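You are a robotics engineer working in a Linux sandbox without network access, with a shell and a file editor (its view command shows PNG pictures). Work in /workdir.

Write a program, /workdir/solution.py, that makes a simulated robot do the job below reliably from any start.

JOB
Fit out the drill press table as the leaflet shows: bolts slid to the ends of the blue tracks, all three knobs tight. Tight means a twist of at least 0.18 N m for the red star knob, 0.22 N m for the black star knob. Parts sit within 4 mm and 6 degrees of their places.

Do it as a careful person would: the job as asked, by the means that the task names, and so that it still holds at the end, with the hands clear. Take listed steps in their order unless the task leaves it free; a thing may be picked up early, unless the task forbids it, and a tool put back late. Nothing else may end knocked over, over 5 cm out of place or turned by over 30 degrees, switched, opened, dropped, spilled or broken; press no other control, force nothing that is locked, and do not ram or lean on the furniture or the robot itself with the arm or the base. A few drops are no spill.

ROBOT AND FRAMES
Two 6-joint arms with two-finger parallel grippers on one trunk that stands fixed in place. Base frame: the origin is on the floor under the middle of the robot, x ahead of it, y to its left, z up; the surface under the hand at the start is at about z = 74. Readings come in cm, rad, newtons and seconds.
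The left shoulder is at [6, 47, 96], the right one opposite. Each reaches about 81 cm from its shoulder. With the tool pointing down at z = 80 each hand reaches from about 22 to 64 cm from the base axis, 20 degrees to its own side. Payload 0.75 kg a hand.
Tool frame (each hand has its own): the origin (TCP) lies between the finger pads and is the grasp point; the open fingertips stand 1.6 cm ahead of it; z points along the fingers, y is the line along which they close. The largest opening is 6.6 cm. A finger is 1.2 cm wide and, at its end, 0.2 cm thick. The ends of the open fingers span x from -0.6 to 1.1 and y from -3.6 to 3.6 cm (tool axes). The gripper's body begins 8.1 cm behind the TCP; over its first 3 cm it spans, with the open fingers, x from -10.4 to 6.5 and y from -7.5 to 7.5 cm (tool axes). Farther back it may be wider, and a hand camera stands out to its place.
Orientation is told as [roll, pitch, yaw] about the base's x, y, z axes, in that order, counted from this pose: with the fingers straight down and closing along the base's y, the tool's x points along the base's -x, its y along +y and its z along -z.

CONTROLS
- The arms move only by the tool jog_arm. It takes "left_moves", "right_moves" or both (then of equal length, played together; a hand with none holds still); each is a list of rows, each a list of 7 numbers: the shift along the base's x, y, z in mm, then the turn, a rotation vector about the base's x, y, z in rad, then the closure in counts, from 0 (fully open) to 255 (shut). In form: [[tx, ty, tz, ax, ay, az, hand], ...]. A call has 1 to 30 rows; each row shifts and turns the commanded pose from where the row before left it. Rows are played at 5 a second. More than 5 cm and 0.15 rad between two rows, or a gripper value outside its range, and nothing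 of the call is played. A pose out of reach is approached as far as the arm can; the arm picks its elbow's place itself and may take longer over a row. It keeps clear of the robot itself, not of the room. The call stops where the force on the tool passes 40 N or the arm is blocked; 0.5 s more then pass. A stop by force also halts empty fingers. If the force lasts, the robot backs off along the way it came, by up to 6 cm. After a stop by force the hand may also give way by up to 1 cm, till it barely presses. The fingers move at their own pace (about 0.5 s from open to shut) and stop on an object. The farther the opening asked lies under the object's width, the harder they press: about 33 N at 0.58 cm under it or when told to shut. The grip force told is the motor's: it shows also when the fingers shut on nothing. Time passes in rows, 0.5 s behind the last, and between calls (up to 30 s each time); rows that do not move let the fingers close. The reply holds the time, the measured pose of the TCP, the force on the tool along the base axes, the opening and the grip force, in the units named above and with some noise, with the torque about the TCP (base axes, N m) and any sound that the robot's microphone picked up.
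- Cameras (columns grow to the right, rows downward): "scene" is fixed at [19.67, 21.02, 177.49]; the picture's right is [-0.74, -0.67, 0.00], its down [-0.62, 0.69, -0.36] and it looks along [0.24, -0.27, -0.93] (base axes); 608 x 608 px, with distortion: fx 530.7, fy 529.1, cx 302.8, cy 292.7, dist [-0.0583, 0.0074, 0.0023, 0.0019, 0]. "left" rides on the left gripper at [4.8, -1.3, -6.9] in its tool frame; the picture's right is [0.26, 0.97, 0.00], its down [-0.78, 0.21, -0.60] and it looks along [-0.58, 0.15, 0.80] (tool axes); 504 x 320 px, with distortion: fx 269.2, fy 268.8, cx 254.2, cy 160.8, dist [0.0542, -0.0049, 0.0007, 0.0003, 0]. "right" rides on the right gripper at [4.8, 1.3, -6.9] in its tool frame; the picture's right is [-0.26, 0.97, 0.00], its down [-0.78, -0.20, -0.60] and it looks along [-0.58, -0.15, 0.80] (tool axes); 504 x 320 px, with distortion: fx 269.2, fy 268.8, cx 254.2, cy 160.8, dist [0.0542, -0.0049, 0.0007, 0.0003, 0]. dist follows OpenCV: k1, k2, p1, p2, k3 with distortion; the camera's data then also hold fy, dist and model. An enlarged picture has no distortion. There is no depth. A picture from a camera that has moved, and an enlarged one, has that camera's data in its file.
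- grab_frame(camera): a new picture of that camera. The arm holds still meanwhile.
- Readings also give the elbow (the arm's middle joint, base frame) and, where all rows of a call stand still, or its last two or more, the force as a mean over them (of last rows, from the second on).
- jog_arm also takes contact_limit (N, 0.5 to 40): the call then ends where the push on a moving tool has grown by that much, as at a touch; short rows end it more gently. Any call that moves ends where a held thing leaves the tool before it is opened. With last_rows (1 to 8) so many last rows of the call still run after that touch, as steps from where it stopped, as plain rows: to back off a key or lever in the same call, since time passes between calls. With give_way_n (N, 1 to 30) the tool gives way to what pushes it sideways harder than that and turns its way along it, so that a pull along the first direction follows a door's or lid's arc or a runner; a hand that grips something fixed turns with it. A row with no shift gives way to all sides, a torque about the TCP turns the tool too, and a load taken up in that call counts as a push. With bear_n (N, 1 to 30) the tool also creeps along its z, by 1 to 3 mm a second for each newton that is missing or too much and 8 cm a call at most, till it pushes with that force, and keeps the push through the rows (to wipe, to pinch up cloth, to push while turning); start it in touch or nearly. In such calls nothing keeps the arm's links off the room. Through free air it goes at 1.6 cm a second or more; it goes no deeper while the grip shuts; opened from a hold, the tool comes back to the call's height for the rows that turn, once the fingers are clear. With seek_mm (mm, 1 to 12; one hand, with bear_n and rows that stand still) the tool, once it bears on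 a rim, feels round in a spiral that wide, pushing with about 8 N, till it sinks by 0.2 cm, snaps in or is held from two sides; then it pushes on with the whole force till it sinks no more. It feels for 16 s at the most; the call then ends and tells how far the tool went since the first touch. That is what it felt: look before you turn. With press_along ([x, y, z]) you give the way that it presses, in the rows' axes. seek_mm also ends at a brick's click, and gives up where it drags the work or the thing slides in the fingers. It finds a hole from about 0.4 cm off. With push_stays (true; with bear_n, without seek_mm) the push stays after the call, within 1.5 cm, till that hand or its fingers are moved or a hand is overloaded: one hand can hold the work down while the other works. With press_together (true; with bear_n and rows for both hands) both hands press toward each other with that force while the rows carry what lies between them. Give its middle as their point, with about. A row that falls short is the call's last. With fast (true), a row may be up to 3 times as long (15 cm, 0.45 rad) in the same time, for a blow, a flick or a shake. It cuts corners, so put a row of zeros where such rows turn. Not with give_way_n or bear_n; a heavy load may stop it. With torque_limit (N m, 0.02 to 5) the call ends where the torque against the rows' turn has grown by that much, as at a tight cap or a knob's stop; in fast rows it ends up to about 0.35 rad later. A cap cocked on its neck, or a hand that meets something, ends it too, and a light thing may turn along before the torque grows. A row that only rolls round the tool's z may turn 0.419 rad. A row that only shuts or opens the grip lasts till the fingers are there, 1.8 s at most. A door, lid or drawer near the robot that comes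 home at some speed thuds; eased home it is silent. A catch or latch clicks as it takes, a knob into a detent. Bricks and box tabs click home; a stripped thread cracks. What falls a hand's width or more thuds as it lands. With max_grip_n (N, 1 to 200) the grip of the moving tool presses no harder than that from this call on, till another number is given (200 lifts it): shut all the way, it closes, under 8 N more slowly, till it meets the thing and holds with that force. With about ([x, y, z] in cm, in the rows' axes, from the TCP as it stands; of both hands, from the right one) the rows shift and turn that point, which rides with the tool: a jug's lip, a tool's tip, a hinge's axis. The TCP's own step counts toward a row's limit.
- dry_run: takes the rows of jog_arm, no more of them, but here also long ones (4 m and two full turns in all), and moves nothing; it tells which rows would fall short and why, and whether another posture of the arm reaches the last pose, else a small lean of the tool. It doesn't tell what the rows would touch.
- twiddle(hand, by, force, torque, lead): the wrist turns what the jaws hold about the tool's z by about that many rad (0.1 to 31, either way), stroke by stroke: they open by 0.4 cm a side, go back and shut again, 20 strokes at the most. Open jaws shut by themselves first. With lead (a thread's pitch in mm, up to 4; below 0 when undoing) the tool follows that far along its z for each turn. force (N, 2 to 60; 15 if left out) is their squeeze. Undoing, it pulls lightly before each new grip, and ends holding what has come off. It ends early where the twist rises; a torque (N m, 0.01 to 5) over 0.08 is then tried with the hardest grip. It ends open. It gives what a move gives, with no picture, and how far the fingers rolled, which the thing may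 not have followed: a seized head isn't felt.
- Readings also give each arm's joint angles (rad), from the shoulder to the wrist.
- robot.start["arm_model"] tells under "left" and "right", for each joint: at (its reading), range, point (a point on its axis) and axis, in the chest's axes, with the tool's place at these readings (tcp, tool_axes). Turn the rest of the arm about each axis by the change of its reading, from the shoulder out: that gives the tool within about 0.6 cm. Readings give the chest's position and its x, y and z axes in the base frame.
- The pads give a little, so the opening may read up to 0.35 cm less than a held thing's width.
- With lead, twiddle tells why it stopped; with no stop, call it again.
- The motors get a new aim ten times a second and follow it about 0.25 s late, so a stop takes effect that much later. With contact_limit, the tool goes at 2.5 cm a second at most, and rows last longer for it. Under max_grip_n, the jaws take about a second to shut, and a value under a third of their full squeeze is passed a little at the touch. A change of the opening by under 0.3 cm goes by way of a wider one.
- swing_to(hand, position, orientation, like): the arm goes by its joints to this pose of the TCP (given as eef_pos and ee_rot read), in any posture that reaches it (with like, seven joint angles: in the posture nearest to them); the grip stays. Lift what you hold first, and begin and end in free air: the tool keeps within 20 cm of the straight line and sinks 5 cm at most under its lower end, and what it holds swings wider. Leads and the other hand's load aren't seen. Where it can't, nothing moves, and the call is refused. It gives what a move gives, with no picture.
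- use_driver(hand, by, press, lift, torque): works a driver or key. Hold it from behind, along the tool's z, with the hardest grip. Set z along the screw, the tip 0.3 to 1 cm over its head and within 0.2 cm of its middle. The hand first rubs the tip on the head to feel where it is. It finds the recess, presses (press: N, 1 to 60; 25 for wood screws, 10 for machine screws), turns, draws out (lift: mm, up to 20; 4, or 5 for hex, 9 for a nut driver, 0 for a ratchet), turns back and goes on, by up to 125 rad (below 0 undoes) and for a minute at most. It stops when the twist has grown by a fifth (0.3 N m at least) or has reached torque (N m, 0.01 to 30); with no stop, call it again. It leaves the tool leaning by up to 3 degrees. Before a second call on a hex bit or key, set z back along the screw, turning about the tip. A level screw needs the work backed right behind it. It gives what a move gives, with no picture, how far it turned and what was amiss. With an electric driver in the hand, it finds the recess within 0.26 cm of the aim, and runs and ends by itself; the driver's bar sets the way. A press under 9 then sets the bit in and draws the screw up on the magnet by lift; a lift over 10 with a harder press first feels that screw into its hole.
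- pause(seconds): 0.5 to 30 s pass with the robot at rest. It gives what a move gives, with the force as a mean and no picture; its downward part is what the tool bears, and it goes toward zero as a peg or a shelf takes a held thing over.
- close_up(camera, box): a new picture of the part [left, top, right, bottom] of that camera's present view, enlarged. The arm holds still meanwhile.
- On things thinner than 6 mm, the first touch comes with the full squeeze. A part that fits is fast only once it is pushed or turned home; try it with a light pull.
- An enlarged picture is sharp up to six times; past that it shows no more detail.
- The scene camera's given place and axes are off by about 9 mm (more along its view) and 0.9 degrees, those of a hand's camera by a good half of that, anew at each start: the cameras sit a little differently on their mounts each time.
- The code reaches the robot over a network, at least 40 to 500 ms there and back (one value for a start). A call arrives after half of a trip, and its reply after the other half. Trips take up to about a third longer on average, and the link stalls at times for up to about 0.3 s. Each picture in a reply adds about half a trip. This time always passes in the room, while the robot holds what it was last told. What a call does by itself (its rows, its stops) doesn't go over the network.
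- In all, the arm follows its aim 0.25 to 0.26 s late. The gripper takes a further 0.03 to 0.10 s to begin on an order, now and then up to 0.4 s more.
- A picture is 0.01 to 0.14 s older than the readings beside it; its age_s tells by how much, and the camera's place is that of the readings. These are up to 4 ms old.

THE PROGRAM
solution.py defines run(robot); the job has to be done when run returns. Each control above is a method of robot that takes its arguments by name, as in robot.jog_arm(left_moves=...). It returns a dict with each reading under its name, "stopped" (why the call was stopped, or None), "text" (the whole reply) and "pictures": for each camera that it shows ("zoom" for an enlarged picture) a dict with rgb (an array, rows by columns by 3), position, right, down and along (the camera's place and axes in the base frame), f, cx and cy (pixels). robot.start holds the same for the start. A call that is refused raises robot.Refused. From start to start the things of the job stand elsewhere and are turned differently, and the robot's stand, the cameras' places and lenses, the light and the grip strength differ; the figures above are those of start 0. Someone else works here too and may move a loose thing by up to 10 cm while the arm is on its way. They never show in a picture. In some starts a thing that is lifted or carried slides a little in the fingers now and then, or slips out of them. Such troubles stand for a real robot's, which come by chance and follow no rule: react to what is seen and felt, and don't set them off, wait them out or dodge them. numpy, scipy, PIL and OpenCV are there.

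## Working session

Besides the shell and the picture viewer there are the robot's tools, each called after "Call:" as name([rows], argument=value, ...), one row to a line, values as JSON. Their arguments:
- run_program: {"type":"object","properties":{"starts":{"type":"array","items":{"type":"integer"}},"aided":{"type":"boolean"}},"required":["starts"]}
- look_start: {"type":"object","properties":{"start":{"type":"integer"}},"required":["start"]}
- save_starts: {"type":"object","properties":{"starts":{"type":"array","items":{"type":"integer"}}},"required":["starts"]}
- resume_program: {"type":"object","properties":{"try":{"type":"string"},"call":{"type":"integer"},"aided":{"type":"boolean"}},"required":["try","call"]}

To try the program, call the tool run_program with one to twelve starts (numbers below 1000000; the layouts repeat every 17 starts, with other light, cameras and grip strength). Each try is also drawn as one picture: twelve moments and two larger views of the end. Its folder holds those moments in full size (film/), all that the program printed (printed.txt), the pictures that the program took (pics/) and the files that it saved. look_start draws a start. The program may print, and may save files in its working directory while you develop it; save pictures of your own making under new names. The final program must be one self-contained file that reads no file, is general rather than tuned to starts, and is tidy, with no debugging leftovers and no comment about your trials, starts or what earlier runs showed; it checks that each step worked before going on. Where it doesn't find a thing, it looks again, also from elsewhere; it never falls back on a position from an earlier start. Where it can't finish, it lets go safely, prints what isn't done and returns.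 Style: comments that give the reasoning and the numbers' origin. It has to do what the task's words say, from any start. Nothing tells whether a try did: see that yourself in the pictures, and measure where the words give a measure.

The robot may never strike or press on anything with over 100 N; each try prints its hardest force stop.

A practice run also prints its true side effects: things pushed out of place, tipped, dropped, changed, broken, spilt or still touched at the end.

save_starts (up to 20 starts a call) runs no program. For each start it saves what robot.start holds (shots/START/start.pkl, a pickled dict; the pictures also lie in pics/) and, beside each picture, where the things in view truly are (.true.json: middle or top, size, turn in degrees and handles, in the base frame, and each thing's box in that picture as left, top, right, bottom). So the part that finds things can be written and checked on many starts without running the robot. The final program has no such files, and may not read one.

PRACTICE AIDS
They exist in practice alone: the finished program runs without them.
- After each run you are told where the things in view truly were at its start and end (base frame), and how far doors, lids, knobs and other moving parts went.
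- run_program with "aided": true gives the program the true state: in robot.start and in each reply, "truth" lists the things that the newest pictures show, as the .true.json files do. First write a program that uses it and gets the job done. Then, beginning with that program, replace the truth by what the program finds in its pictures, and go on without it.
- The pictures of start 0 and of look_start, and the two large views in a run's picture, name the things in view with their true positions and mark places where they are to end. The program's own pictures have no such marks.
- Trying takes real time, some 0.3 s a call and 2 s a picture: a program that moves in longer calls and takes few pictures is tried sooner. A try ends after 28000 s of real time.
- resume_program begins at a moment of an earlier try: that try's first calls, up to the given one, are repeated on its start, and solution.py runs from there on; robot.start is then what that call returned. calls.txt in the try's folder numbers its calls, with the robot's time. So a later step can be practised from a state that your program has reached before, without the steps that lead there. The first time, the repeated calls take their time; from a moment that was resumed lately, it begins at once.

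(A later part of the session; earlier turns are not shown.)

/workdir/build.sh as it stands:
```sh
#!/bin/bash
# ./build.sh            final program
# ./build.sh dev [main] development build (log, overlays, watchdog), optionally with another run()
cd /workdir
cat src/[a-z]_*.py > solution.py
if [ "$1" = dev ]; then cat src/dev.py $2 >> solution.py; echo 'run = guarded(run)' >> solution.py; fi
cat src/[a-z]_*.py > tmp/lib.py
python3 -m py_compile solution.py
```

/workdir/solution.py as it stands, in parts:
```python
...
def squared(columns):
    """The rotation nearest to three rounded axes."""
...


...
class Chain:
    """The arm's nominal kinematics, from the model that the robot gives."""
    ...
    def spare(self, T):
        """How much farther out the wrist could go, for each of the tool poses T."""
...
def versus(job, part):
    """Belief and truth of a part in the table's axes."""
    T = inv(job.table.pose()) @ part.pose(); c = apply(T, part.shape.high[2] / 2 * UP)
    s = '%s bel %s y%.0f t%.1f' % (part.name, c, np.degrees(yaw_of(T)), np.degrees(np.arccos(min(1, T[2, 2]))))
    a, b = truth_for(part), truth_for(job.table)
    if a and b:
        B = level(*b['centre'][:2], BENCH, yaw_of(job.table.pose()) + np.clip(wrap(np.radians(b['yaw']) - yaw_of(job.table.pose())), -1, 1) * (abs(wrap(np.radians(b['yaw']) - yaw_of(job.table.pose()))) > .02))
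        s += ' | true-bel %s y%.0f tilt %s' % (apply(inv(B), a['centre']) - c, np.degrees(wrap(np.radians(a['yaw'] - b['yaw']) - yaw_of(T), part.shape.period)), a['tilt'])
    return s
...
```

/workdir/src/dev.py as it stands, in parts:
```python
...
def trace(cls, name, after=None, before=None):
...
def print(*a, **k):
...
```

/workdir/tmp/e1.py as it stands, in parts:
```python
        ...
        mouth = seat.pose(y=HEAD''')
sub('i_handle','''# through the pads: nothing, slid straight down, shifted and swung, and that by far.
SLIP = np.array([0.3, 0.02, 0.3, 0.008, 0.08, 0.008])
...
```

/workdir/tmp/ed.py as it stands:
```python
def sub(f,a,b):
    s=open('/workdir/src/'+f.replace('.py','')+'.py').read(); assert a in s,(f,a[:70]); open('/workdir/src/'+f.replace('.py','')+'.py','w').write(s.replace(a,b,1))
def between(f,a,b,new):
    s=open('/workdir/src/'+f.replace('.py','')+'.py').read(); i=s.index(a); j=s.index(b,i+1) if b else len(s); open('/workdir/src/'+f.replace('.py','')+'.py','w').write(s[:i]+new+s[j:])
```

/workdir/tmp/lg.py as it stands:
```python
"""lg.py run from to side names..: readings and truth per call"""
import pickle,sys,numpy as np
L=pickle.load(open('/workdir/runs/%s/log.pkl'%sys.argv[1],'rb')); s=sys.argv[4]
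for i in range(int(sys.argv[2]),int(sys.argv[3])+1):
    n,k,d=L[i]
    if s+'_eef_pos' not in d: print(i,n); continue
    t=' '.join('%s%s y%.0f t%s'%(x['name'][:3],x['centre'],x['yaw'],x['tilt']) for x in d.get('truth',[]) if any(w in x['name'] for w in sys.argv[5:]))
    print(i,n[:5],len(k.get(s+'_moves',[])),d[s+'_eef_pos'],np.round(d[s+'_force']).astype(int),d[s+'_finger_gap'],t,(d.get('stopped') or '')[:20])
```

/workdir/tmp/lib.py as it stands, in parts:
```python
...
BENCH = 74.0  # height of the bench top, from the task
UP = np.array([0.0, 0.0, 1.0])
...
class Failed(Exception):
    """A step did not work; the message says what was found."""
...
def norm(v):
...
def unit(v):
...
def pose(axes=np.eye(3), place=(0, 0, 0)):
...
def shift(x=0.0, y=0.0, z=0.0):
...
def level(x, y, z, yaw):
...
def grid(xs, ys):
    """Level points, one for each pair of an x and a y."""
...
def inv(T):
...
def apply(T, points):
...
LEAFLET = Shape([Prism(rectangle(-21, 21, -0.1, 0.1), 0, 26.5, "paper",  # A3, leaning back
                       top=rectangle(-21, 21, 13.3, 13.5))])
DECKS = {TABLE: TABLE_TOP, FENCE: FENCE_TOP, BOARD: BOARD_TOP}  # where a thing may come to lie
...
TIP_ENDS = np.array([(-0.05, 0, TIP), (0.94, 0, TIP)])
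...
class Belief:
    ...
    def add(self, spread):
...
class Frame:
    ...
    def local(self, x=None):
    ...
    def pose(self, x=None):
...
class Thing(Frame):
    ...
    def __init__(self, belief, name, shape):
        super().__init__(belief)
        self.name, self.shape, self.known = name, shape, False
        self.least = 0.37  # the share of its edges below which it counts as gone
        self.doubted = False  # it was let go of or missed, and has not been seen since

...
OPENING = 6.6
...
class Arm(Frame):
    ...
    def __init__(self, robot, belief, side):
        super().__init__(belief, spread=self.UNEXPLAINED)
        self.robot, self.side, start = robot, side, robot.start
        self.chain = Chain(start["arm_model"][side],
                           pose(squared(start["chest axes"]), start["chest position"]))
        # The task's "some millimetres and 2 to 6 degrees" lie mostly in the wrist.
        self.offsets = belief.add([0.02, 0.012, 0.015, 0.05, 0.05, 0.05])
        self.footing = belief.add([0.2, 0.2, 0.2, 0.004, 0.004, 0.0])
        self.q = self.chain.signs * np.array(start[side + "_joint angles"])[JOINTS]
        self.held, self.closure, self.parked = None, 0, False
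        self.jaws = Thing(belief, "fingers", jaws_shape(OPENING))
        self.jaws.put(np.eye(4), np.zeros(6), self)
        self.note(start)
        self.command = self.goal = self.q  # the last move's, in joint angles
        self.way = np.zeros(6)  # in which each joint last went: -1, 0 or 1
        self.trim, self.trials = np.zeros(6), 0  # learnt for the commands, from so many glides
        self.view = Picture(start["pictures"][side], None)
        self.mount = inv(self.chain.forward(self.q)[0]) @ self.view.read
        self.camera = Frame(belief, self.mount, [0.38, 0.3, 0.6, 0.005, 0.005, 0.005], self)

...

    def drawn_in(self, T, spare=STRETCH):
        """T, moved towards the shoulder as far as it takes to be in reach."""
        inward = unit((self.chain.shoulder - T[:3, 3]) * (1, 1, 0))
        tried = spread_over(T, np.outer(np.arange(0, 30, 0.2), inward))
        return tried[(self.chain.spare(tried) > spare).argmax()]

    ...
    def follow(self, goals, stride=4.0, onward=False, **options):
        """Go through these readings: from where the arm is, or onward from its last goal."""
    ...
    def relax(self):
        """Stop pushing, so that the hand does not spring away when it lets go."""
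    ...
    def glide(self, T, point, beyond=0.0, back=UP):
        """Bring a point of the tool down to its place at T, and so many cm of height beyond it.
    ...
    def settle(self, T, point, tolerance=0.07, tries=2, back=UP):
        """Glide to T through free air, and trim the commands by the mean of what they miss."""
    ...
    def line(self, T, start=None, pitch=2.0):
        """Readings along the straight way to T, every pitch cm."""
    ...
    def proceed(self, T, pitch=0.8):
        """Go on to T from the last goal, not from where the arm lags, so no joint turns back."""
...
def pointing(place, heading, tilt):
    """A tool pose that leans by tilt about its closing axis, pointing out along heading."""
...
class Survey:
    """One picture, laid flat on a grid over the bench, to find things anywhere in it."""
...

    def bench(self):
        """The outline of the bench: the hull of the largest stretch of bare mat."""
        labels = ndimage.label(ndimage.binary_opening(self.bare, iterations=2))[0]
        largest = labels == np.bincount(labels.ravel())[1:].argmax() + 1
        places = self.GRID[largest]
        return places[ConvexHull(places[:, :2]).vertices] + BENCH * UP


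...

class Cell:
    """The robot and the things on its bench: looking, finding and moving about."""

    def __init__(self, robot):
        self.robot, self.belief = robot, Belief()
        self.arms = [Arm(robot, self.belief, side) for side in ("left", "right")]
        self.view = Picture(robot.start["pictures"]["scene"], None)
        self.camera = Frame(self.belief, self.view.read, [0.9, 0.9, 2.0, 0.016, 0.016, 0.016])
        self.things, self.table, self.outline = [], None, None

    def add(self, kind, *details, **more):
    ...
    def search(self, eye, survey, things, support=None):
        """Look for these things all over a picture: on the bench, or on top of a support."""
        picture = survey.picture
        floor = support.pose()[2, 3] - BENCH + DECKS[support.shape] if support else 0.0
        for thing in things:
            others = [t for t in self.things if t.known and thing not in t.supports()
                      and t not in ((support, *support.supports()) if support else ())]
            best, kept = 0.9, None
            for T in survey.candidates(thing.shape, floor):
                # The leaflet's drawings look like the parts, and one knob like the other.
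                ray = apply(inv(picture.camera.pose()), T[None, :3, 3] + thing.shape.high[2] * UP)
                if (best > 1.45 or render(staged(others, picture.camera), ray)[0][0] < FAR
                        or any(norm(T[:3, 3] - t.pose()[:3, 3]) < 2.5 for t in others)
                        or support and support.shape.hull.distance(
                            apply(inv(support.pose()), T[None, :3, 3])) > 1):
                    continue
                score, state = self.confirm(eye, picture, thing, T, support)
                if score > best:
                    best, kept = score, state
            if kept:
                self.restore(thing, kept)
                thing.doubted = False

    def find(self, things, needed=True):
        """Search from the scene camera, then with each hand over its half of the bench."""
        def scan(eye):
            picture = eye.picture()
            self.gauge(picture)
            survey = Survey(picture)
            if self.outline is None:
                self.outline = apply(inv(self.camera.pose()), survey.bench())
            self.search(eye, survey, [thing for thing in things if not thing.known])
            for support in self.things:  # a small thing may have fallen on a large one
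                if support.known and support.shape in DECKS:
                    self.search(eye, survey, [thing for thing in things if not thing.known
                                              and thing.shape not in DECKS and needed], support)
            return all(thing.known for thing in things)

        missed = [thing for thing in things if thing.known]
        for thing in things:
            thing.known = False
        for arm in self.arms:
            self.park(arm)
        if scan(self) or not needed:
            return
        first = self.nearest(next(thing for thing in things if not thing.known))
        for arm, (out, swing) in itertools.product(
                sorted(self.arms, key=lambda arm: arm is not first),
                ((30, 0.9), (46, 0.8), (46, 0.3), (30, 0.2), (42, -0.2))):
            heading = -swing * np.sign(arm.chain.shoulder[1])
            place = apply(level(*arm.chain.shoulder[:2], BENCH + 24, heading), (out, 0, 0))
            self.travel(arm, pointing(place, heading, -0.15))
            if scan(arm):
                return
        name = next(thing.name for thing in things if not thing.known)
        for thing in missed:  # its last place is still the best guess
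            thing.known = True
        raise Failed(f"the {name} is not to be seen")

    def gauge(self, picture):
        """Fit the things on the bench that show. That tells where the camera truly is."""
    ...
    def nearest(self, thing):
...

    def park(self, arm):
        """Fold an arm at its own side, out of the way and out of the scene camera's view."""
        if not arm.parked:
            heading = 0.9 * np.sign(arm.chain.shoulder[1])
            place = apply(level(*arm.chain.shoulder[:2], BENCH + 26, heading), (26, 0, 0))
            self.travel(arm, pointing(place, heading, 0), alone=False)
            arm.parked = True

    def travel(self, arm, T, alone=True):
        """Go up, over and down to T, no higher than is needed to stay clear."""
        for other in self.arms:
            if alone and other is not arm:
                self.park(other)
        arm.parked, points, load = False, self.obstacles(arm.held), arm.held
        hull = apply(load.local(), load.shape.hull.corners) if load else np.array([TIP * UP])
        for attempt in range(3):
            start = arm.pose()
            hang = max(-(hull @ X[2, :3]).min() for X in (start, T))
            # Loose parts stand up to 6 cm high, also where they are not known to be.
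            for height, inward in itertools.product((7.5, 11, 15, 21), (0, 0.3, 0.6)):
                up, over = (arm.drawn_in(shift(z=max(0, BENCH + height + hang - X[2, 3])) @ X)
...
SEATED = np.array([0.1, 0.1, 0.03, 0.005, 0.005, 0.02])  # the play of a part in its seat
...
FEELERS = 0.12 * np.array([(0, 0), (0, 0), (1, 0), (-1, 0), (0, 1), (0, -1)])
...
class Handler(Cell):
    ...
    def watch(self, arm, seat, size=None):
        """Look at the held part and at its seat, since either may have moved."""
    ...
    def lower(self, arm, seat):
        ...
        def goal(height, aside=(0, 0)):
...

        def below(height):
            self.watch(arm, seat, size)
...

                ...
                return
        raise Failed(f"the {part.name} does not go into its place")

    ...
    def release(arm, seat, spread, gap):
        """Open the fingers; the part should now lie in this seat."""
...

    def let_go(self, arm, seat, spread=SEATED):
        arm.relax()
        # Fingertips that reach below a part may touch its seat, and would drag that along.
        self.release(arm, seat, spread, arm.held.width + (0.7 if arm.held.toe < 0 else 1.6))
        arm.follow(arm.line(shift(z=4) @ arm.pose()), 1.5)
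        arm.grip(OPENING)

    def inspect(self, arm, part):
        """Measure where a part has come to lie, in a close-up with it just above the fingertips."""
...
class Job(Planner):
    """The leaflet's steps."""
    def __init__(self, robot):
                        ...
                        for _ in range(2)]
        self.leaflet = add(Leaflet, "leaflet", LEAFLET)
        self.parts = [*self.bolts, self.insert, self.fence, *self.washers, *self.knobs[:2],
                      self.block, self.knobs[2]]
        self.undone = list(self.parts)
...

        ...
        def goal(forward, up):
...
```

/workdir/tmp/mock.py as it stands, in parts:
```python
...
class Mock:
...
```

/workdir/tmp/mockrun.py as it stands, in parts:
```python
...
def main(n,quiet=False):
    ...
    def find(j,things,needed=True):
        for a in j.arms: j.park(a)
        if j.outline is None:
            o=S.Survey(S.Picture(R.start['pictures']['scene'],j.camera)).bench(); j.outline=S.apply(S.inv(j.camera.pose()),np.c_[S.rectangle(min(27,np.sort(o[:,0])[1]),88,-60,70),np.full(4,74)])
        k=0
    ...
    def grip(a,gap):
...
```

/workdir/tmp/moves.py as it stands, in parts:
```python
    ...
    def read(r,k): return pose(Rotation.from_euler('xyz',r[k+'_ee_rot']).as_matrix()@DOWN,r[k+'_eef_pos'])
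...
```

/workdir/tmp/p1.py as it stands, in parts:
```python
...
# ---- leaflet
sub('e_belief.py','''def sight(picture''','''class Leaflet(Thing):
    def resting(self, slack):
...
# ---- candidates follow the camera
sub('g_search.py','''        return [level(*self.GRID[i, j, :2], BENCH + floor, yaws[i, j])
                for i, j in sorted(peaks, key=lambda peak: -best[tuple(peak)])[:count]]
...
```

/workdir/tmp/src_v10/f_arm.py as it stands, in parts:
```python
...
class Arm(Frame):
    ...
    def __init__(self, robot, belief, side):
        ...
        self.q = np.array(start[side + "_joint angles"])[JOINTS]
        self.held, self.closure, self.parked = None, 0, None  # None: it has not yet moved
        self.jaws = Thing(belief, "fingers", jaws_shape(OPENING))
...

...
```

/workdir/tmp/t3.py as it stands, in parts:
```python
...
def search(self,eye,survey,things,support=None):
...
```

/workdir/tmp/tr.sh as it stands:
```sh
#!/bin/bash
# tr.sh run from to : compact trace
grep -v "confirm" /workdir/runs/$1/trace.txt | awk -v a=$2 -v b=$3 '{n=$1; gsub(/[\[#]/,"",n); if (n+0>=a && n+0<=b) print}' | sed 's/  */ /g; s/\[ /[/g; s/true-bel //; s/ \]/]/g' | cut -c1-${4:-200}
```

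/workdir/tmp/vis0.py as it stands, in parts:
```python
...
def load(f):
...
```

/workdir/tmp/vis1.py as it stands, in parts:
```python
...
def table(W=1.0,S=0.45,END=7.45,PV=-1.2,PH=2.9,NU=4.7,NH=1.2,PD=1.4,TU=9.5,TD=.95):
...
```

```bash
cd /workdir && python3 - <<'E'
import glob,re,pickle,numpy as np,collections
tp=collections.defaultdict(list); fp=collections.defaultdict(list)
for run in sorted(glob.glob('runs/01[789]_*')):
    L=pickle.load(open(run+'/log.pkl','rb')); T={(t['name'],tuple(t['centre'])) for l in L for t in l[2].get('truth',[])}
    best={}
    for l in open(run+'/trace.txt'):
        m=re.match(r'\s+confirm (.*?) \[(.*?)\].* (\S+)$',l)
        if not m: continue
        n,p,s=m[1],np.array(m[2].split(),float),float(m[3]); key={'table':'press table','black knob':'black','red knob':'red star','fence':'cherry fence'}.get(n,n)
        ds=sorted((np.hypot(*(p-c[:2])),c) for k,c in T if key in k)
        if ds and ds[0][0]<(4 if n!='leaflet' else 11): best[n,ds[0][1]]=max(best.get((n,ds[0][1]),0),s)
        elif s: fp[n].append(s)
    for (n,c),s in best.items(): tp[n].append(s)
for n in tp: print(n,len(tp[n]),'true',sorted(tp[n])[:12],'false',sorted(set(fp[n]))[-8:])
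s=pickle.load(open('shots/212/start.pkl','rb')); print(s['arm_model']['left']['range'],s['arm_model']['right']['range'],s['arm_model']['left']['axis'][0],s['arm_model']['right']['axis'][0])
L=pickle.load(open('runs/019_start73/log.pkl','rb')); d=L[-1][2]; print(d['left_joint angles'],d['right_joint angles'],d['left_elbow'],d['left_eef_pos'])
E
python3 tmp/mont.py 4 0.55 tmp/m.jpg shots/{212,215,213,208,219,216,239,9}/pics/000_scene.png
```

```text
leaflet 25 true [1.19, 1.21, 1.22, 1.22, 1.24, 1.25, 1.26, 1.26, 1.27, 1.28, 1.29, 1.3] false [1.22, 1.27, 1.3, 1.32, 1.33, 1.34, 1.35, 1.37]
fence 36 true [1.34, 1.37, 1.37, 1.39, 1.43, 1.43, 1.46, 1.46, 1.47, 1.47, 1.48, 1.49] false []
black knob 69 true [0, 0, 0, 0, 0, 0, 1.03, 1.25, 1.29, 1.37, 1.44, 1.5] false [1.6, 1.78, 1.79, 1.82]
red knob 33 true [0, 1.59, 1.59, 1.67, 1.69, 1.69, 1.72, 1.73, 1.73, 1.74, 1.74, 1.75] false []
table 40 true [0, 0, 0, 1.28, 1.45, 1.48, 1.48, 1.49, 1.5, 1.52, 1.53, 1.54] false [0.88, 1.72]
washer 1 true [1.94] false []
hardware board 29 true [1.53, 1.57, 1.58, 1.59, 1.59, 1.59, 1.6, 1.6, 1.62, 1.62, 1.63, 1.64] false [0.84, 1.66, 1.69]
insert 30 true [1.75, 1.77, 1.8, 1.81, 1.81, 1.83, 1.83, 1.93, 1.93, 1.93, 1.93, 1.93] false [0.99, 1.92]
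stop block 29 true [1.54, 1.6, 1.61, 1.69, 1.7, 1.72, 1.73, 1.73, 1.74, 1.75, 1.75, 1.75] false [1.58]
bolt 4 true [1.01, 1.09, 1.21, 1.27] false [1.12, 1.13, 1.23, 1.28, 1.3, 1.34, 1.48, 1.53]
[[-3.05433, 3.05433], [-1.81514, 1.22173], [0.0, 0.0], [0.03491, 3.10669], [-3.05433, 3.05433], [-1.8326, 2.19911], [-3.05433, 3.05433]] [[-3.05433, 3.05433], [-1.81514, 1.22173], [0.0, 0.0], [0.03491, 3.10669], [-3.05433, 3.05433], [-1.8326, 2.19911], [-3.05433, 3.05433]] [0.0, 0.0, -1.0] [0.0, 0.0, 1.0]
[-0.906, -0.309, 0.0, 2.1, -0.009, 1.379, -0.01] [-0.901, -0.302, 0.0, 2.089, 0.017, 1.335, -0.017] [3.77, 44.4, 126.28] [21.46, 67.02, 99.89]
```

View /workdir/tmp/m.jpg

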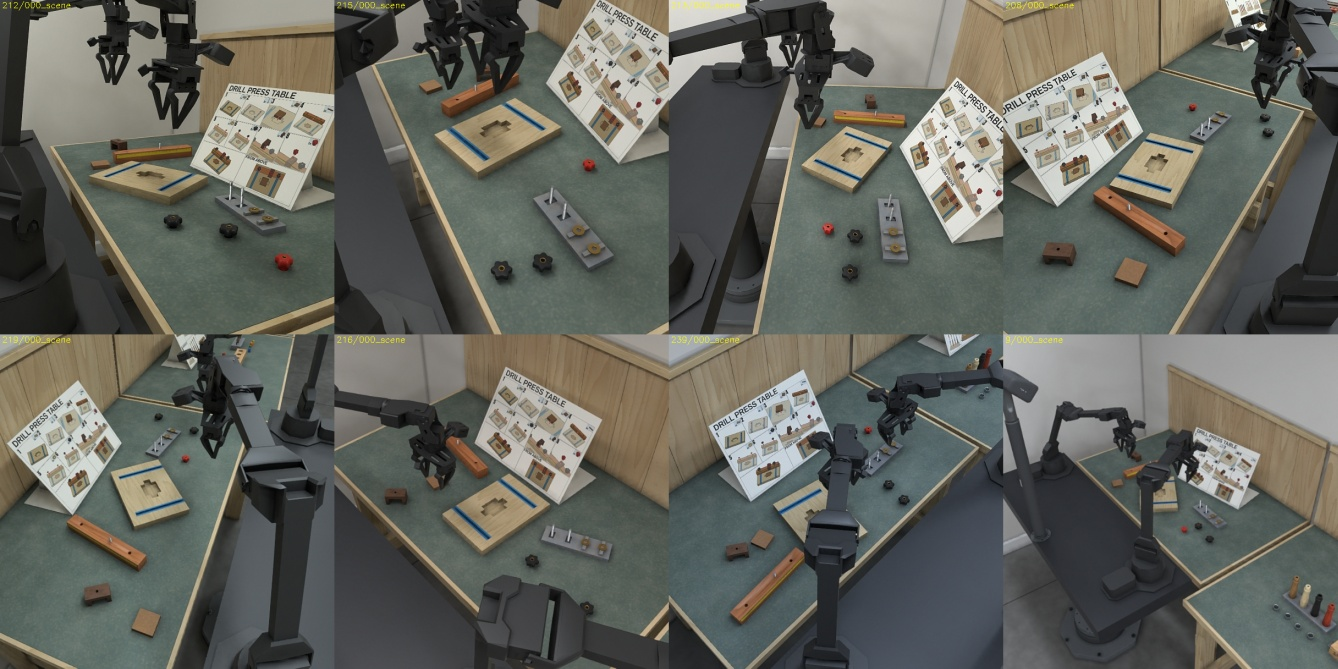

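```bash
cd /workdir && python3 tmp/lg.py 019_start68 266 310 right "washer" | cut -c1-150 | grep -v "close_up\|grab"; tmp/tr.sh 019_start68 293 400 200; ls runs/019_start68/o0{29,30,31}*; python3 tmp/mont.py 3 0.8 tmp/m.jpg $(ls runs/019_start68/o0{276,293,29[89],30,31}* | head -6)
```

```text
266 jog_a 10 [26.05, 3.22, 82.44] [ 0 -3  5] 2.24 wid[26.0, 2.7, 81.8] y-22 t1 wid[48.1, -38.5, 76.3] y-73 t0 
268 jog_a 10 [25.99, 3.4, 81.74] [3 7 9] 2.24 wid[25.9, 2.9, 81.1] y-21 t0 wid[48.1, -38.5, 76.3] y-73 t0 
270 jog_a 2 [26.03, 3.55, 81.87] [ -4 -12  -2] 2.24 wid[26.0, 3.1, 81.2] y-21 t0 wid[48.1, -38.5, 76.3] y-73 t0 
271 jog_a 4 [26.03, 3.57, 81.91] [ -4 -11  -3] 3.09 wid[25.9, 3.0, 80.8] y-17 t39 wid[48.1, -38.5, 76.3] y-73 t0 
272 jog_a 5 [26.08, 3.8, 86.07] [ 1  2 -8] 3.09 wid[25.9, 3.0, 80.8] y-17 t39 wid[48.1, -38.5, 76.3] y-73 t0 
273 jog_a 4 [26.07, 3.82, 86.33] [ 0 -2 -7] 6.58 wid[25.9, 3.0, 80.8] y-17 t39 wid[48.1, -38.5, 76.3] y-73 t0 
274 jog_a 4 [25.45, 2.21, 87.85] [ 9 24 -1] 6.58 wid[25.9, 3.0, 80.8] y-17 t39 wid[48.1, -38.5, 76.3] y-73 t0 
277 jog_a 0 [25.43, 2.19, 87.89] [ 9 20 -1] 6.58 wid[25.9, 3.0, 80.8] y-17 t39 wid[48.1, -38.5, 76.3] y-73 t0 
278 jog_a 4 [25.39, 2.19, 87.92] [ 7 19 -2] 6.58 wid[25.9, 3.0, 80.8] y-17 t39 wid[48.1, -38.5, 76.3] y-73 t0 
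279 swing 0 [25.4, 2.2, 87.92] [ 1  4 -1] 6.58 wid[25.9, 3.0, 80.8] y-17 t39 wid[48.1, -38.5, 76.3] y-73 t0 
280 jog_a 7 [25.02, 2.58, 89.72] [ -7 -24  -3] 6.58 wid[25.9, 3.0, 80.8] y-17 t39 wid[48.1, -38.5, 76.3] y-73 t0 
281 jog_a 4 [24.98, 2.61, 89.7] [-2 -7  2] 3.8 wid[25.9, 3.0, 80.8] y-17 t39 wid[48.1, -38.5, 76.3] y-73 t0 
283 jog_a 11 [25.73, 3.31, 83.64] [1 2 5] 3.8 wid[25.9, 3.0, 80.8] y-17 t39 wid[48.1, -38.5, 76.3] y-73 t0 
285 jog_a 9 [25.6, 3.26, 82.7] [2 3 5] 3.8 wid[25.9, 3.0, 80.8] y-17 t39 wid[48.1, -38.5, 76.3] y-73 t0 
286 jog_a 9 [25.57, 3.32, 82.3] [3 6 5] 3.8 wid[25.9, 3.0, 80.8] y-17 t39 wid[48.1, -38.5, 76.3] y-73 t0 
287 jog_a 10 [25.51, 3.33, 82.42] [2 4 5] 3.8 wid[25.9, 3.0, 80.8] y-17 t39 wid[48.1, -38.5, 76.3] y-73 t0 
288 jog_a 4 [25.82, 3.26, 82.56] [ 1 -3  6] 0.21 wid[26.1, 3.0, 81.1] y-92 t85 wid[48.1, -38.5, 76.3] y-73 t0 
289 jog_a 4 [25.56, 3.32, 82.46] [1 3 5] 3.77 wid[26.1, 3.0, 81.1] y-90 t84 wid[48.1, -38.5, 76.3] y-73 t0 
290 swing 0 [25.47, 3.24, 82.5] [ -3 -12  -4] 3.77 wid[26.1, 3.0, 81.1] y-90 t84 wid[48.1, -38.5, 76.3] y-73 t0 
291 jog_a 6 [24.72, 2.44, 89.47] [ 2  5 -7] 3.77 wid[26.1, 3.0, 81.1] y-90 t84 wid[48.1, -38.5, 76.3] y-73 t0 
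292 jog_a 4 [24.73, 2.45, 89.54] [ 2  6 -7] 3.77 wid[26.1, 3.0, 81.1] y-90 t84 wid[48.1, -38.5, 76.3] y-73 t0 
294 jog_a 0 [24.73, 2.49, 89.64] [ 2  7 -7] 3.77 wid[26.1, 3.0, 81.1] y-90 t84 wid[48.1, -38.5, 76.3] y-73 t0 
295 jog_a 4 [24.72, 2.5, 89.69] [ 6 13 -4] 6.59 wid[26.1, 3.0, 81.1] y-90 t84 wid[48.1, -38.5, 76.3] y-73 t0 
296 swing 0 [24.7, 2.46, 89.72] [-2 -6 -3] 6.59 wid[26.1, 3.0, 81.1] y-90 t84 wid[48.1, -38.5, 76.3] y-73 t0 
297 jog_a 30 [34.38, -62.08, 100.25] [13 -6  2] 6.59 wid[26.1, 3.0, 81.1] y-90 t84 wid[48.1, -38.5, 76.3] y-73 t0 
298 jog_a 7 [22.45, -67.34, 99.65] [ 9 -9  4] 6.59 wid[26.1, 3.0, 81.1] y-90 t84 wid[48.1, -38.5, 76.3] y-73 t0 
299 swing 0 [22.44, -67.34, 99.64] [ 8 -9  3] 6.59 wid[26.1, 3.0, 81.1] y-90 t84 wid[48.1, -38.5, 76.3] y-73 t0 
300 jog_a 0 [22.37, -67.3, 99.61] [ 6 -6  1] 6.59 wid[26.1, 3.0, 81.1] y-90 t84 wid[48.1, -38.5, 76.3] y-73 t0 
301 jog_a 0 [22.36, -67.3, 99.61] [ 6 -6  1] 6.59 wid[26.1, 3.0, 81.1] y-90 t84 wid[48.1, -38.5, 76.3] y-73 t0 
304 swing 0 [22.35, -67.29, 99.61] [ 5 -6  2] 6.59 wid[26.1, 3.0, 81.1] y-90 t84 wid[48.1, -38.5, 76.3] y-73 t0 
305 jog_a 0 [22.34, -67.28, 99.61] [ 4 -5  1] 6.59 wid[26.1, 3.0, 81.1] y-90 t84 wid[48.1, -38.5, 76.3] y-73 t0 
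308 swing 0 [22.34, -67.28, 99.62] [ 4 -5  0] 6.59 wid[26.1, 3.0, 81.1] y-90 t84 wid[48.1, -38.5, 76.3] y-73 t0 
309 jog_a 0 [22.33, -67.28, 99.64] [ 2 -4  0] 6.59 wid[26.1, 3.0, 81.1] y-90 t84 wid[48.1, -38.5, 76.3] y-73 t0 
310 jog_a 0 [22.33, -67.28, 99.64] [ 4 -4 -1] 6.59 wid[26.1, 3.0, 81.1] y-90 t84 wid[48.1, -38.5, 76.3] y-73 t0 
[293 t544] !! Trying again: the washer is not where it was. <table 0.99, fence 0.99, bolt -1.00, washe 0.35 0.35>
[293 t544] recover doubted ['washer']
[307 t573] recognise washer False <washe 0.32 0.45, table 0.89, fence 0.95, bolt -1.00, washe 0.22 0.24>
[320 t600] recognise washer False <washe 0.45 0.43, table 0.92, fence 0.95, bolt -1.00, washe 0.19 0.17>
[328 t613] recognise washer False <washe 0.44 0.41, table 0.90, fence 0.95, bolt -1.00, washe 0.28 0.24>
[400 t695] !! Trying again: the washer is not to be seen. <hardw 1.00, stop -1.00, black -1.00, black -1.00, red k -1.00>
[400 t695] recover doubted ['washer']
runs/019_start68/o0293_1.jpg
runs/019_start68/o0302_2.jpg
runs/019_start68/o0303_3.jpg
runs/019_start68/o0306_4.jpg
runs/019_start68/o0307_5.jpg
runs/019_start68/o0311_6.jpg
runs/019_start68/o0315_7.jpg
runs/019_start68/o0316_8.jpg
runs/019_start68/o0319_9.jpgls: cannot access 'runs/019_start68/o029[89]*': No such file or directory
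```

View /workdir/tmp/m.jpg

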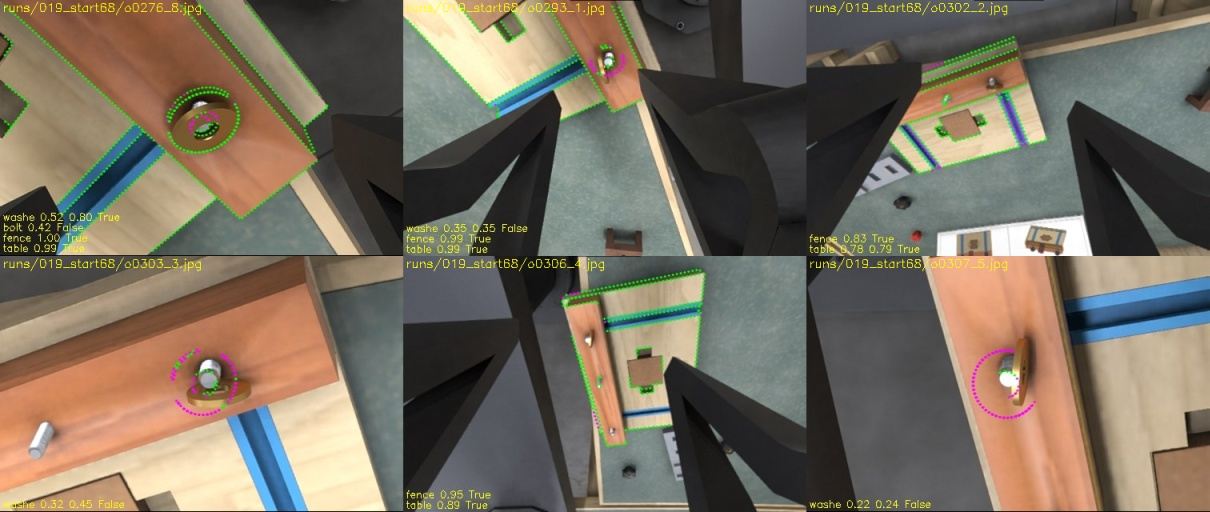

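```bash
cd /workdir && ls runs/019_start90 | grep -v "^[os]0"; cat > tmp/e3.py <<'E'
from ed import *
sub('f_arm','''        self.way = np.zeros(6)
        self.follow([self.q])''','''        self.way = 0.4 * self.way  # well inside the friction, also where that is less than usual
        self.follow([self.q])''')
between('i_handle','''        def below(height):''','''        raise Failed(f"the {part.name} does not go into its place")''','''        def below(height, within=np.inf):
            self.watch(arm, seat, size)
            miss = seat.miss(part)
            return miss[2] < height and norm(miss[:2]) < within

        self.travel(arm, arm.drawn_in(goal(seat.entry + 4)))
        self.watch(arm, seat)
        for aside in FEELERS:
            arm.settle(goal(seat.entry + 0.7, aside), part.local()[:3, 3])
            self.watch(arm, seat, size)
            # A knob stops on its thread, all else before the fingertips touch down.
            toe = apply(inv(part.local()), TIP_ENDS)[:, 2].min()
            end = seat.entry - 0.1 if seat.upright else max(0, seat.ground + 0.07 - toe)
            depth = min(seat.entry - end + 0.1, seat.trial)
            arm.glide(goal(seat.entry, aside), part.local()[:3, 3], depth)
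            if not seat.entry or seat.upright:  # 2 mm off, a knob skates on its thread's end
                if below(end + 0.35, 0.2 if seat.entry else np.inf):
                    return
            elif below(seat.entry - max(depth - 0.3, 0.17)):
                if depth < seat.trial:
                    return
                arm.proceed(goal(end - 0.1, aside))
                if below(end + 0.4):
                    return
''')
between('i_handle','''    def let_go(self''','''        arm.follow(arm.line(shift(z=4) @ arm.pose()), 1.5)
        arm.grip(OPENING)

    def inspect''','''    def let_go(self, arm, seat, spread=SEATED):
        # Fingertips that reach below a part may touch its seat, and would drag that along.
        below = arm.held.toe < 0
        if not below:
            arm.relax()
        self.release(arm, seat, spread, arm.held.width + (0.7 if below else 1.6))
''')
# ---- search
sub('e_belief','''        self.doubted = False  #''','''        self.convincing = 1.2  # the score, of 2, that a search must reach; true finds get 1.3 up
        self.doubted = False  #''')
sub('h_cell','best, kept = 0.9, None','best, kept = thing.convincing, None')
sub('k_job','''        self.leaflet = add(Leaflet, "leaflet", LEAFLET)
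''','''        self.leaflet = add(Leaflet, "leaflet", LEAFLET)
        self.leaflet.convincing = 0.9  # its print is not modelled
''')
between('h_cell','''    def find(self''','''        first = self.nearest(next(''','''    def find(self, things, needed=True):
        """Search from the scene camera, then with each hand over its half of the bench."""
        def scan(eye):
            picture = eye.picture()
            self.gauge(picture)
            survey = Survey(picture)
            if eye is self and not self.table.seen:
                self.outline = survey.bench(self.outline)
            self.search(eye, survey, [thing for thing in things if not thing.known])
            for support in self.things:  # a small thing may have fallen on a large one
                if support.known and support.shape in DECKS:
                    self.search(eye, survey, [thing for thing in missed if not thing.known
                                              and thing.shape not in DECKS], support)
            return all(thing.known for thing in things)

        missed = [thing for thing in things if thing.known]
        for thing in things:
            thing.known = False
        for headings in zip(*(sorted(FOLDS, key=lambda fold: self.hidden(arm, fold))
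                              for arm in self.arms)):
            for arm, heading in zip(self.arms, headings):
                self.park(arm, heading)
            with contextlib.suppress(Failed):
                if scan(self):
                    return
        if not needed:
            return
''')
sub('h_cell','''            if eye is self and not self.table.seen:
''','''            if eye is self and not missed:
''')
sub('h_cell','''        name = next(thing.name for thing in things if not thing.known)
        for thing in missed:  # its last place is still the best guess
            thing.known = True
        raise Failed(f"the {name} is not to be seen")
''','''        unseen = next(thing for thing in things if not thing.known)
        unseen.convincing = max(0.9, unseen.convincing - 0.15)
        for thing in missed:  # its last place is still the best guess
            thing.known = True
        raise Failed(f"the {unseen.name} is not to be seen")

    def hidden(self, arm, heading):
        """The share of the bench that a folded arm, 16 cm thick, hides from the scene camera."""
        T, eye = arm.folded(heading), self.camera.pose()[:3, 3]
        elbow = arm.chain.shoulder + arm.chain.upper * UP
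        links = np.linspace(apply(T, -arm.chain.hand * UP), [elbow, T[:3, 3]], 5).reshape(-1, 3)
        rays = unit(grid(range(28, 72, 3), range(-50, 51, 4)).reshape(-1, 3) + BENCH * UP - eye)
        return (norm(np.cross(rays[:, None], links - eye)).min(1) < 8).mean()
''')
between('h_cell','''    def park(self''','''    def travel(''','''    def park(self, arm, heading=FOLDS[0]):
        """Fold an arm out of the way."""
        if arm.parked != heading:
            self.travel(arm, arm.folded(heading), alone=False)
            arm.parked = heading

''')
sub('h_cell','arm.parked, points, load = False,','arm.parked, points, load = None,')
sub('h_cell','''
class Cell:''','''
FOLDS = 0.9, -1.1  # the headings of a folded arm: out to its own side, or in along the platform


class Cell:''')
sub('h_cell','self.things, self.table, self.outline = [], None, None','''self.things, self.table = [], None
        self.outline = np.zeros((0, 3))  # of the bench, in the scene camera's axes''')
sub('f_arm','self.held, self.closure, self.parked = None, 0, False','self.held, self.closure, self.parked = None, 0, None')
sub('f_arm','''    def drawn_in(''','''    def folded(self, heading):
        """The tool's pose with the upper arm upright, at a heading counted towards its own side."""
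        heading *= np.sign(self.chain.shoulder[1])
        return pointing(apply(level(*self.chain.shoulder[:2], BENCH + 26, heading), (26, 0, 0)),
                        heading, 0)

    def drawn_in(''')
between('g_search','''    def bench(self):''',None,'''    def bench(self, outline):
        """An outline of the bench in the camera's axes, widened by the largest stretch of mat."""
        labels = ndimage.label(ndimage.binary_opening(self.bare, iterations=2))[0]
        largest = labels == np.bincount(labels.ravel(), minlength=2)[1:].argmax() + 1
        places = np.r_[self.GRID[largest] + BENCH * UP, apply(inv(self.back), outline)]
        return apply(self.back, places[ConvexHull(places[:, :2]).vertices])
''')
E
PYTHONPATH=tmp python3 tmp/e3.py && grep -n "outline" tmp/pl.py tmp/mockrun.py tmp/t3.py | cut -c1-250; sed -i 's/if j.outline is None:/if not len(j.outline):/; s/\.bench(); j.outline/.bench(np.zeros((0,3))); o=S.apply(j.camera.pose(),o); j.outline/' tmp/mockrun.py tmp/pl.py; ./build.sh dev; cat > tmp/t9.py <<'E'
import sys,os; os.environ['MOCK']='1'; sys.path[:0]=['/workdir','/workdir/tmp']
import numpy as np, solution as S, mock
for n in (212,215,213,1,208,219,227,8,15,216,229,239,9,0,2,232,214,223):
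    R=mock.Mock(n); j=S.Job(R)
    print(n,j.camera.pose()[:3,3].round(),[[round(float(j.hidden(a,h)),2) for h in (*S.FOLDS,2.2)] for a in j.arms])
    for h in (-1.1,0.9,-1.1):
        for a in j.arms: j.park(a,h)
E
python3 tmp/t9.py
```

```text
calls.txt
film
film.png
log.pkl
pics
printed.txt
solution.py
trace.txt
tmp/pl.py:7:    o=S.Survey(S.Picture(R.start['pictures']['scene'],j.camera)).bench(); j.outline=S.apply(S.inv(j.camera.pose()),np.c_[S.rectangle(min(27,np.sort(o[:,0])[1]),88,-60,70),np.full(4,74)])
tmp/pl.py:21:        print(n,round(j.outline[0,0],1) if 0 else '',' | '.join(s))
tmp/mockrun.py:9:        if j.outline is None:
tmp/mockrun.py:10:            o=S.Survey(S.Picture(R.start['pictures']['scene'],j.camera)).bench(); j.outline=S.apply(S.inv(j.camera.pose()),np.c_[S.rectangle(min(27,np.sort(o[:,0])[1]),88,-60,70),np.full(4,74)])
212 [  9. -80. 109.] [[0.0, 0.0, 0.0], [0.69, 0.05, 0.0]]
215 [ 15. -71. 136.] [[0.0, 0.0, 0.0], [0.91, 0.12, 0.0]]
213 [ 41. -77. 139.] [[0.0, 0.0, 0.0], [0.0, 0.0, 0.0]]
1 [ 23. -72. 142.] [[0.0, 0.0, 0.0], [0.07, 0.02, 0.0]]
208 [ 11.  79. 143.] [[0.82, 0.15, 0.0], [0.0, 0.0, 0.0]]
219 [ 18.  70. 152.] [[0.05, 0.09, 0.0], [0.0, 0.0, 0.0]]
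227 [ 23. -57. 154.] [[0.0, 0.0, 0.0], [0.0, 0.02, 0.0]]
8 [ 30. -57. 162.] [[0.0, 0.0, 0.0], [0.0, 0.0, 0.0]]
15 [ 22. -69. 163.] [[0.0, 0.0, 0.0], [0.01, 0.02, 0.0]]
216 [-11. -69. 174.] [[0.0, 0.02, 0.0], [0.25, 0.37, 0.12]]
229 [ -4. -75. 182.] [[0.0, 0.01, 0.0], [0.14, 0.2, 0.02]]
239 [-16.  67. 194.] [[0.13, 0.25, 0.06], [0.0, 0.03, 0.0]]
9 [ -56. -150.  212.] [[0.0, 0.01, 0.0], [0.6, 0.32, 0.27]]
0 [ 20.  21. 177.] [[0.0, 0.01, 0.0], [0.0, 0.01, 0.0]]
2 [  3.  45. 226.] [[0.0, 0.04, 0.0], [0.0, 0.03, 0.0]]
232 [ 17.  -1. 176.] [[0.0, 0.03, 0.0], [0.0, 0.03, 0.0]]
214 [  7.  49. 211.] [[0.0, 0.04, 0.0], [0.0, 0.02, 0.0]]
223 [-12.  -5. 221.] [[0.0, 0.09, 0.0], [0.0, 0.1, 0.0]]
```

```bash
cd /workdir && cat > tmp/stops.py <<'E'
import sys,os,pickle,glob; os.environ['NOSNAP']='1'; sys.path[:0]=['/workdir']
import solution as S, numpy as np
for run in sorted(glob.glob('/workdir/runs/%s_*'%sys.argv[1])):
  L=pickle.load(open(run+'/log.pkl','rb')); st=L[0][2]
  for i,(n,k,d) in enumerate(L):
    if d.get('stopped') and 'torque' not in d['stopped']:
        s='left' if 'left_moves' in k or k.get('hand')=='left' else 'right'; ch=S.Chain(st['arm_model'][s],S.pose(S.squared(st['chest axes']),st['chest position']))
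        T=S.pose(S.Rotation.from_euler('xyz',d[s+'_ee_rot']).as_matrix()@S.DOWN,d[s+'_eef_pos']); print(run[-3:],i,n,len(k.get(s+'_moves',[])),d['stopped'][:70],'spare %.1f'%ch.spare(T),d[s+'_eef_pos'],d[s+'_force'],d[s+'_finger_gap'])
E
python3 tmp/stops.py 019; for r in runs/019_*; do grep -B1 "regrip" $r/trace.txt | grep watch | sed 's/  */ /g; s/\[ /[/g; s/hand.*F/F/; s/true-bel//' | cut -c1-130 | sed "s/^/${r: -2} /"; done; cat > tmp/final.py <<'E'
import sys,pickle,glob,numpy as np
G={'square':[(0,-1.2,1.7)],'cherry':[(0,6.24,5.2)],'stop':[(2.5,6.24,5.3)],'track':[(-9.5,6.24,4.35),(9.5,6.24,4.35)],'wide':[(-9.5,6.24,6.1),(9.5,6.24,6.1)],'red':[(2.5,6.24,8.3)],'black':[(-9.5,6.24,7.3),(9.5,6.24,7.3)]}
for run in sorted(glob.glob('/workdir/runs/%s_*'%sys.argv[1])):
    if 'All parts' not in open(run+'/printed.txt').read(): continue
    L=pickle.load(open(run+'/log.pkl','rb')); e={}
    for l in L:
        tr=l[2].get('truth',[]); tb=[t for t in tr if 'press table' in t['name']]
        if not tb: continue
        a=np.radians(tb[0]['yaw']); R=np.array([[np.cos(a),np.sin(a),0],[-np.sin(a),np.cos(a),0],[0,0,1]])
        for t in tr:
            for i,g in enumerate(G.get(t['name'].split()[0],[])):
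                d=R@(np.array(t['centre'])-[*tb[0]['centre'][:2],74])-g
                if np.linalg.norm(d)<2: e.setdefault(t['name'][:3]+str(i),[]).append(np.r_[d,(t['yaw']-tb[0]['yaw']+45)%90-45])
    print(run[-3:],' '.join('%s %.2f'%(k,np.linalg.norm(v[-1][:3]))+('/%.0f'%v[-1][3] if k[:3] in('squ','che','sto','tra') else '') for k,v in sorted(e.items())))
E
python3 tmp/final.py 018; python3 tmp/final.py 019
```

```text
t75 102 jog_arm 21 stopped in row 5 (right hand): the force on the tool passed its limit  spare 2.5 [32.0, 7.09, 84.38] [-8.3, -15.2, -2.2] 0.59
t80 530 jog_arm 6 stopped in row 6 (right hand): the held thing left the tool; the comma spare 19.8 [45.23, -43.35, 83.57] [1.1, -1.3, 0.8] 0.0
t90 405 jog_arm 30 stopped in row 25 (left hand): the force on the tool passed its limit  spare 2.3 [44.89, 6.18, 82.53] [-1.5, -0.8, 0.6] 3.56
t90 411 jog_arm 16 stopped in row 8 (left hand): the force on the tool passed its limit a spare 2.0 [45.08, 6.15, 82.56] [12.2, -12.4, 4.0] 3.56
t90 421 jog_arm 16 stopped in row 3 (left hand): the force on the tool passed its limit a spare 2.1 [45.04, 6.77, 85.86] [-15.7, 15.3, -2.7] 6.56
00 [433 t752] watch miss [0.1 -0.05 0.49] [-3. 1. -0.] F [1. -0. -14.]  [-0.02 0.12 0.29] y0 tilt 2 <black 0.67 0.70 0.72, table 0.69
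00 [562 t1041] watch miss [0.02 -0.03 0.59] [-3. 2. 0.] F [-9. -8. -13.]  [0.06 0.03 0.47] y-0 tilt 2 <black 0.71 0.71 0.72, table 0.
00 [726 t1388] watch miss [0.13 -0.02 0.6 ] [5. -1. -0.] F [-7. -8. -16.]  [-0.08 -0.03 0.18] y3 tilt 1 <red k 0.71 0.74 0.82, table 
69 [352 t634] watch miss [0.04 0.14 0.6 ] [0. -2. -0.] F [4. 2. -13.]  [-0.08 -0.1 0.12] y1 tilt 1 <black 0.70 0.70 0.70, table 1.00,
69 [459 t899] watch miss [-0.01 0.07 0.65] [2. -2. -0.] F [-0. -2. -17.]  [0.02 -0.12 0.24] y2 tilt 1 <black 0.59 0.63 0.64 0.61 0.60
69 [630 t1273] watch miss [-0.07 -0.06 0.58] [-0. -1. 0.] F [-4. -5. -17.]  [-0.09 -0.72 0.29] y-0 tilt 1 <red k 0.36 0.50 0.88, tabl
72 [330 t575] watch miss [-0.12 0.12 0.59] [2. 2. -0.] F [3. 6. -13.]  [0.13 -0.11 0.37] y-0 tilt 1 <black 0.69 0.69 0.70, table 0.83
72 [465 t890] watch miss [0.23 0.04 0.62] [1. -2. 0.] F [-1. 1. -16.]  [0.12 -0.11 0.12] y0 tilt 2 <black 0.73 0.73, table 0.80, fenc
72 [641 t1261] watch miss [-0.04 -0.02 0.66] [2. -0. 0.] F [-3. 6. -17.]  [0. -0.13 0.2 ] y-1 tilt 1 <red k 0.80, table 0.78 0.81, fe
74 [377 t730] watch miss [0.07 0.08 0.64] [3. 0. 0.] F [2. 3. -14.]  [-0.01 -0.13 0.23] y0 tilt 1 <black 0.73 0.73, table 0.70 0.65, 
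74 [522 t1073] watch miss [0.07 -0.23 0.62] [2. -4. -0.] F [-0. 0. -14.]  [-0.05 -0.09 0.07] y-1 tilt 3 <black 0.68 0.71 0.71, table 
74 [696 t1472] watch miss [0.05 0.04 0.63] [1. -0. 0.] F [4. -8. -16.]  [-0.01 -0.02 0.05] y-0 tilt 0 <red k 0.74 0.78, table 0.84, f
75 [375 t715] watch miss [0.19 -0.15 0.55] [-3. -2. 0.] F [1. 2. -15.]  [-0.19 0.17 0.17] y1 tilt 2 <black 0.73 0.71, table 1.00, fen
75 [514 t1059] watch miss [-0.24 -0.09 0.7 ] [-3. -0. 0.] F [-4. 3. -14.]  [-0.06 -0.14 0.21] y0 tilt 1 <black 0.61 0.63 0.61 0.61, t
75 [677 t1429] watch miss [-0.08 0.06 0.57] [3. 3. -0.] F [-0. -0. -15.]  [0.03 -0.05 0.21] y-0 tilt 0 <red k 0.78, table 0.70 0.73, 
80 [388 t706] watch miss [0.07 0.09 0.6 ] [4. -1. 0.] F [0. -1. -19.]  [-0.03 -0.14 0.17] y2 tilt 1 <black 0.63 0.68 0.64 0.64, table
81 [392 t765] watch miss [-0.15 -0.09 0.57] [3. 2. -0.] F [-2. -5. -14.]  [0.23 -0.29 0.2 ] y-0 tilt 2 <black 0.69 0.68 0.69, table 0
81 [551 t1163] watch miss [-0.16 -0.11 0.64] [3. 1. -0.] F [2. 2. -18.]  [-0.03 -0.08 0.13] y2 tilt 2 <black 0.75 0.77, table 0.77 0.
81 [688 t1496] watch miss [0.04 -0.07 0.73] [-0. -2. -0.] F [-1. -4. -16.]  [0.06 -0.19 0.02] y-0 tilt 0 <red k 0.81, table 0.97, fen
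83 [380 t650] watch miss [0.01 -0. 0.74] [-2. -1. -0.] F [4. 4. -14.]  [-0.03 -0.01 0.17] y1 tilt 1 <black 0.70 0.71 0.73, table 0.64
83 [510 t925] watch miss [0.08 -0.12 0.67] [-3. 1. -0.] F [-6. -5. -15.]  [0.02 -0.04 0.11] y1 tilt 1 <black 0.64 0.66 0.65 0.65, tab
83 [674 t1278] watch miss [-0.21 0.08 1.1 ] [2. 0. 0.] F [-15. -15. -15.]  [0.06 -0.29 0.08] y-1 tilt 2 <red k 0.76 0.80, table 0.62 
90 [345 t717] watch miss [0.02 -0.16 0.76] [-3. 1. 0.] F [-11. 10. -15.]  [0.03 -0.17 0.17] y0 tilt 0 <black 0.66 0.65 0.64 0.65, tab
90 [471 t1052] watch miss [0.03 -0.11 0.63] [-4. -1. -0.] F [5. 4. -13.]  [-0.08 0.26 0.41] y0 tilt 2 <black 0.52 0.55 0.55 0.54 0.57
90 [633 t1462] watch miss [-0.04 0.1 0.59] [3. 2. -0.] F [1. 1. -15.]  [-0.11 0.2 0.07] y1 tilt 0 <red k 0.60 0.67 0.66 0.65, table 0
t53 bla0 0.03 bla1 0.02 che0 0.14/0 red0 0.13 squ0 0.06/0 sto0 0.06/0 tra0 0.10/-6 tra1 0.05/-6 wid0 0.16 wid1 0.08
t59 bla0 0.06 bla1 0.09 che0 0.05/0 red0 0.05 squ0 0.05/0 sto0 0.07/0 tra0 0.08/-5 tra1 0.10/-6 wid0 0.06 wid1 0.04
t60 bla0 0.06 bla1 0.08 che0 0.11/0 red0 0.13 squ0 0.07/0 sto0 0.13/0 tra0 0.08/-6 tra1 0.09/-6 wid0 0.20 wid1 0.08
t61 bla0 0.04 bla1 0.16 che0 0.04/-1 red0 0.06 squ0 0.03/0 sto0 0.16/-1 tra0 0.06/-3 tra1 0.17/-6 wid0 0.14 wid1 0.16
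t62 bla0 0.03 bla1 0.29 che0 0.03/-1 red0 0.07 squ0 0.13/0 sto0 0.07/-1 tra0 0.06/-6 tra1 0.29/-6 wid0 0.03 wid1 0.29
t65 bla0 0.27 bla1 0.21 che0 0.14/0 red0 0.18 squ0 0.10/0 sto0 0.20/0 tra0 0.28/-6 tra1 0.21/-6 wid0 0.20 wid1 0.14
t67 bla0 0.03 bla1 0.30 che0 0.05/-1 red0 0.12 squ0 0.02/0 sto0 0.22/0 tra0 0.06/-6 tra1 0.30/-6 wid0 0.07 wid1 0.20
100 bla0 0.07 bla1 0.07 che0 0.09/1 red0 0.10 squ0 0.09/1 sto0 0.10/1 tra0 0.09/-5 tra1 0.08/-5 wid0 0.07 wid1 0.07
t69 bla0 0.10 bla1 0.15 che0 0.05/0 red0 0.08 squ0 0.13/0 sto0 0.08/0 tra0 0.11/-6 tra1 0.16/-6 wid0 0.14 wid1 0.10
t72 bla0 0.06 bla1 0.11 che0 0.04/1 red0 0.07 squ0 0.09/0 sto0 0.17/1 tra0 0.08/-6 tra1 0.12/-6 wid0 0.06 wid1 0.11
t74 bla0 0.11 bla1 0.08 che0 0.09/1 red0 0.14 squ0 0.04/0 sto0 0.04/0 tra0 0.12/-6 tra1 0.09/-6 wid0 0.24 wid1 0.17
t75 bla0 0.04 bla1 0.04 che0 0.12/0 red0 0.12 squ0 0.00/0 sto0 0.04/0 tra0 0.06/-6 tra1 0.06/-6 wid0 0.06 wid1 0.12
t81 bla0 0.13 bla1 0.11 che0 0.06/0 red0 0.06 squ0 0.02/0 sto0 0.05/1 tra0 0.14/-5 tra1 0.12/-5 wid0 0.03 wid1 0.12
t83 bla0 0.07 bla1 0.06 che0 0.09/0 red0 0.03 squ0 0.08/0 sto0 0.03/1 tra0 0.09/-5 tra1 0.08/-6 wid0 0.07 wid1 0.06
t90 bla0 0.06 bla1 0.10 che0 0.11/0 red0 0.10 squ0 0.05/0 sto0 0.14/0 tra0 0.08/-6 tra1 0.11/-6 wid0 0.14 wid1 0.10
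```

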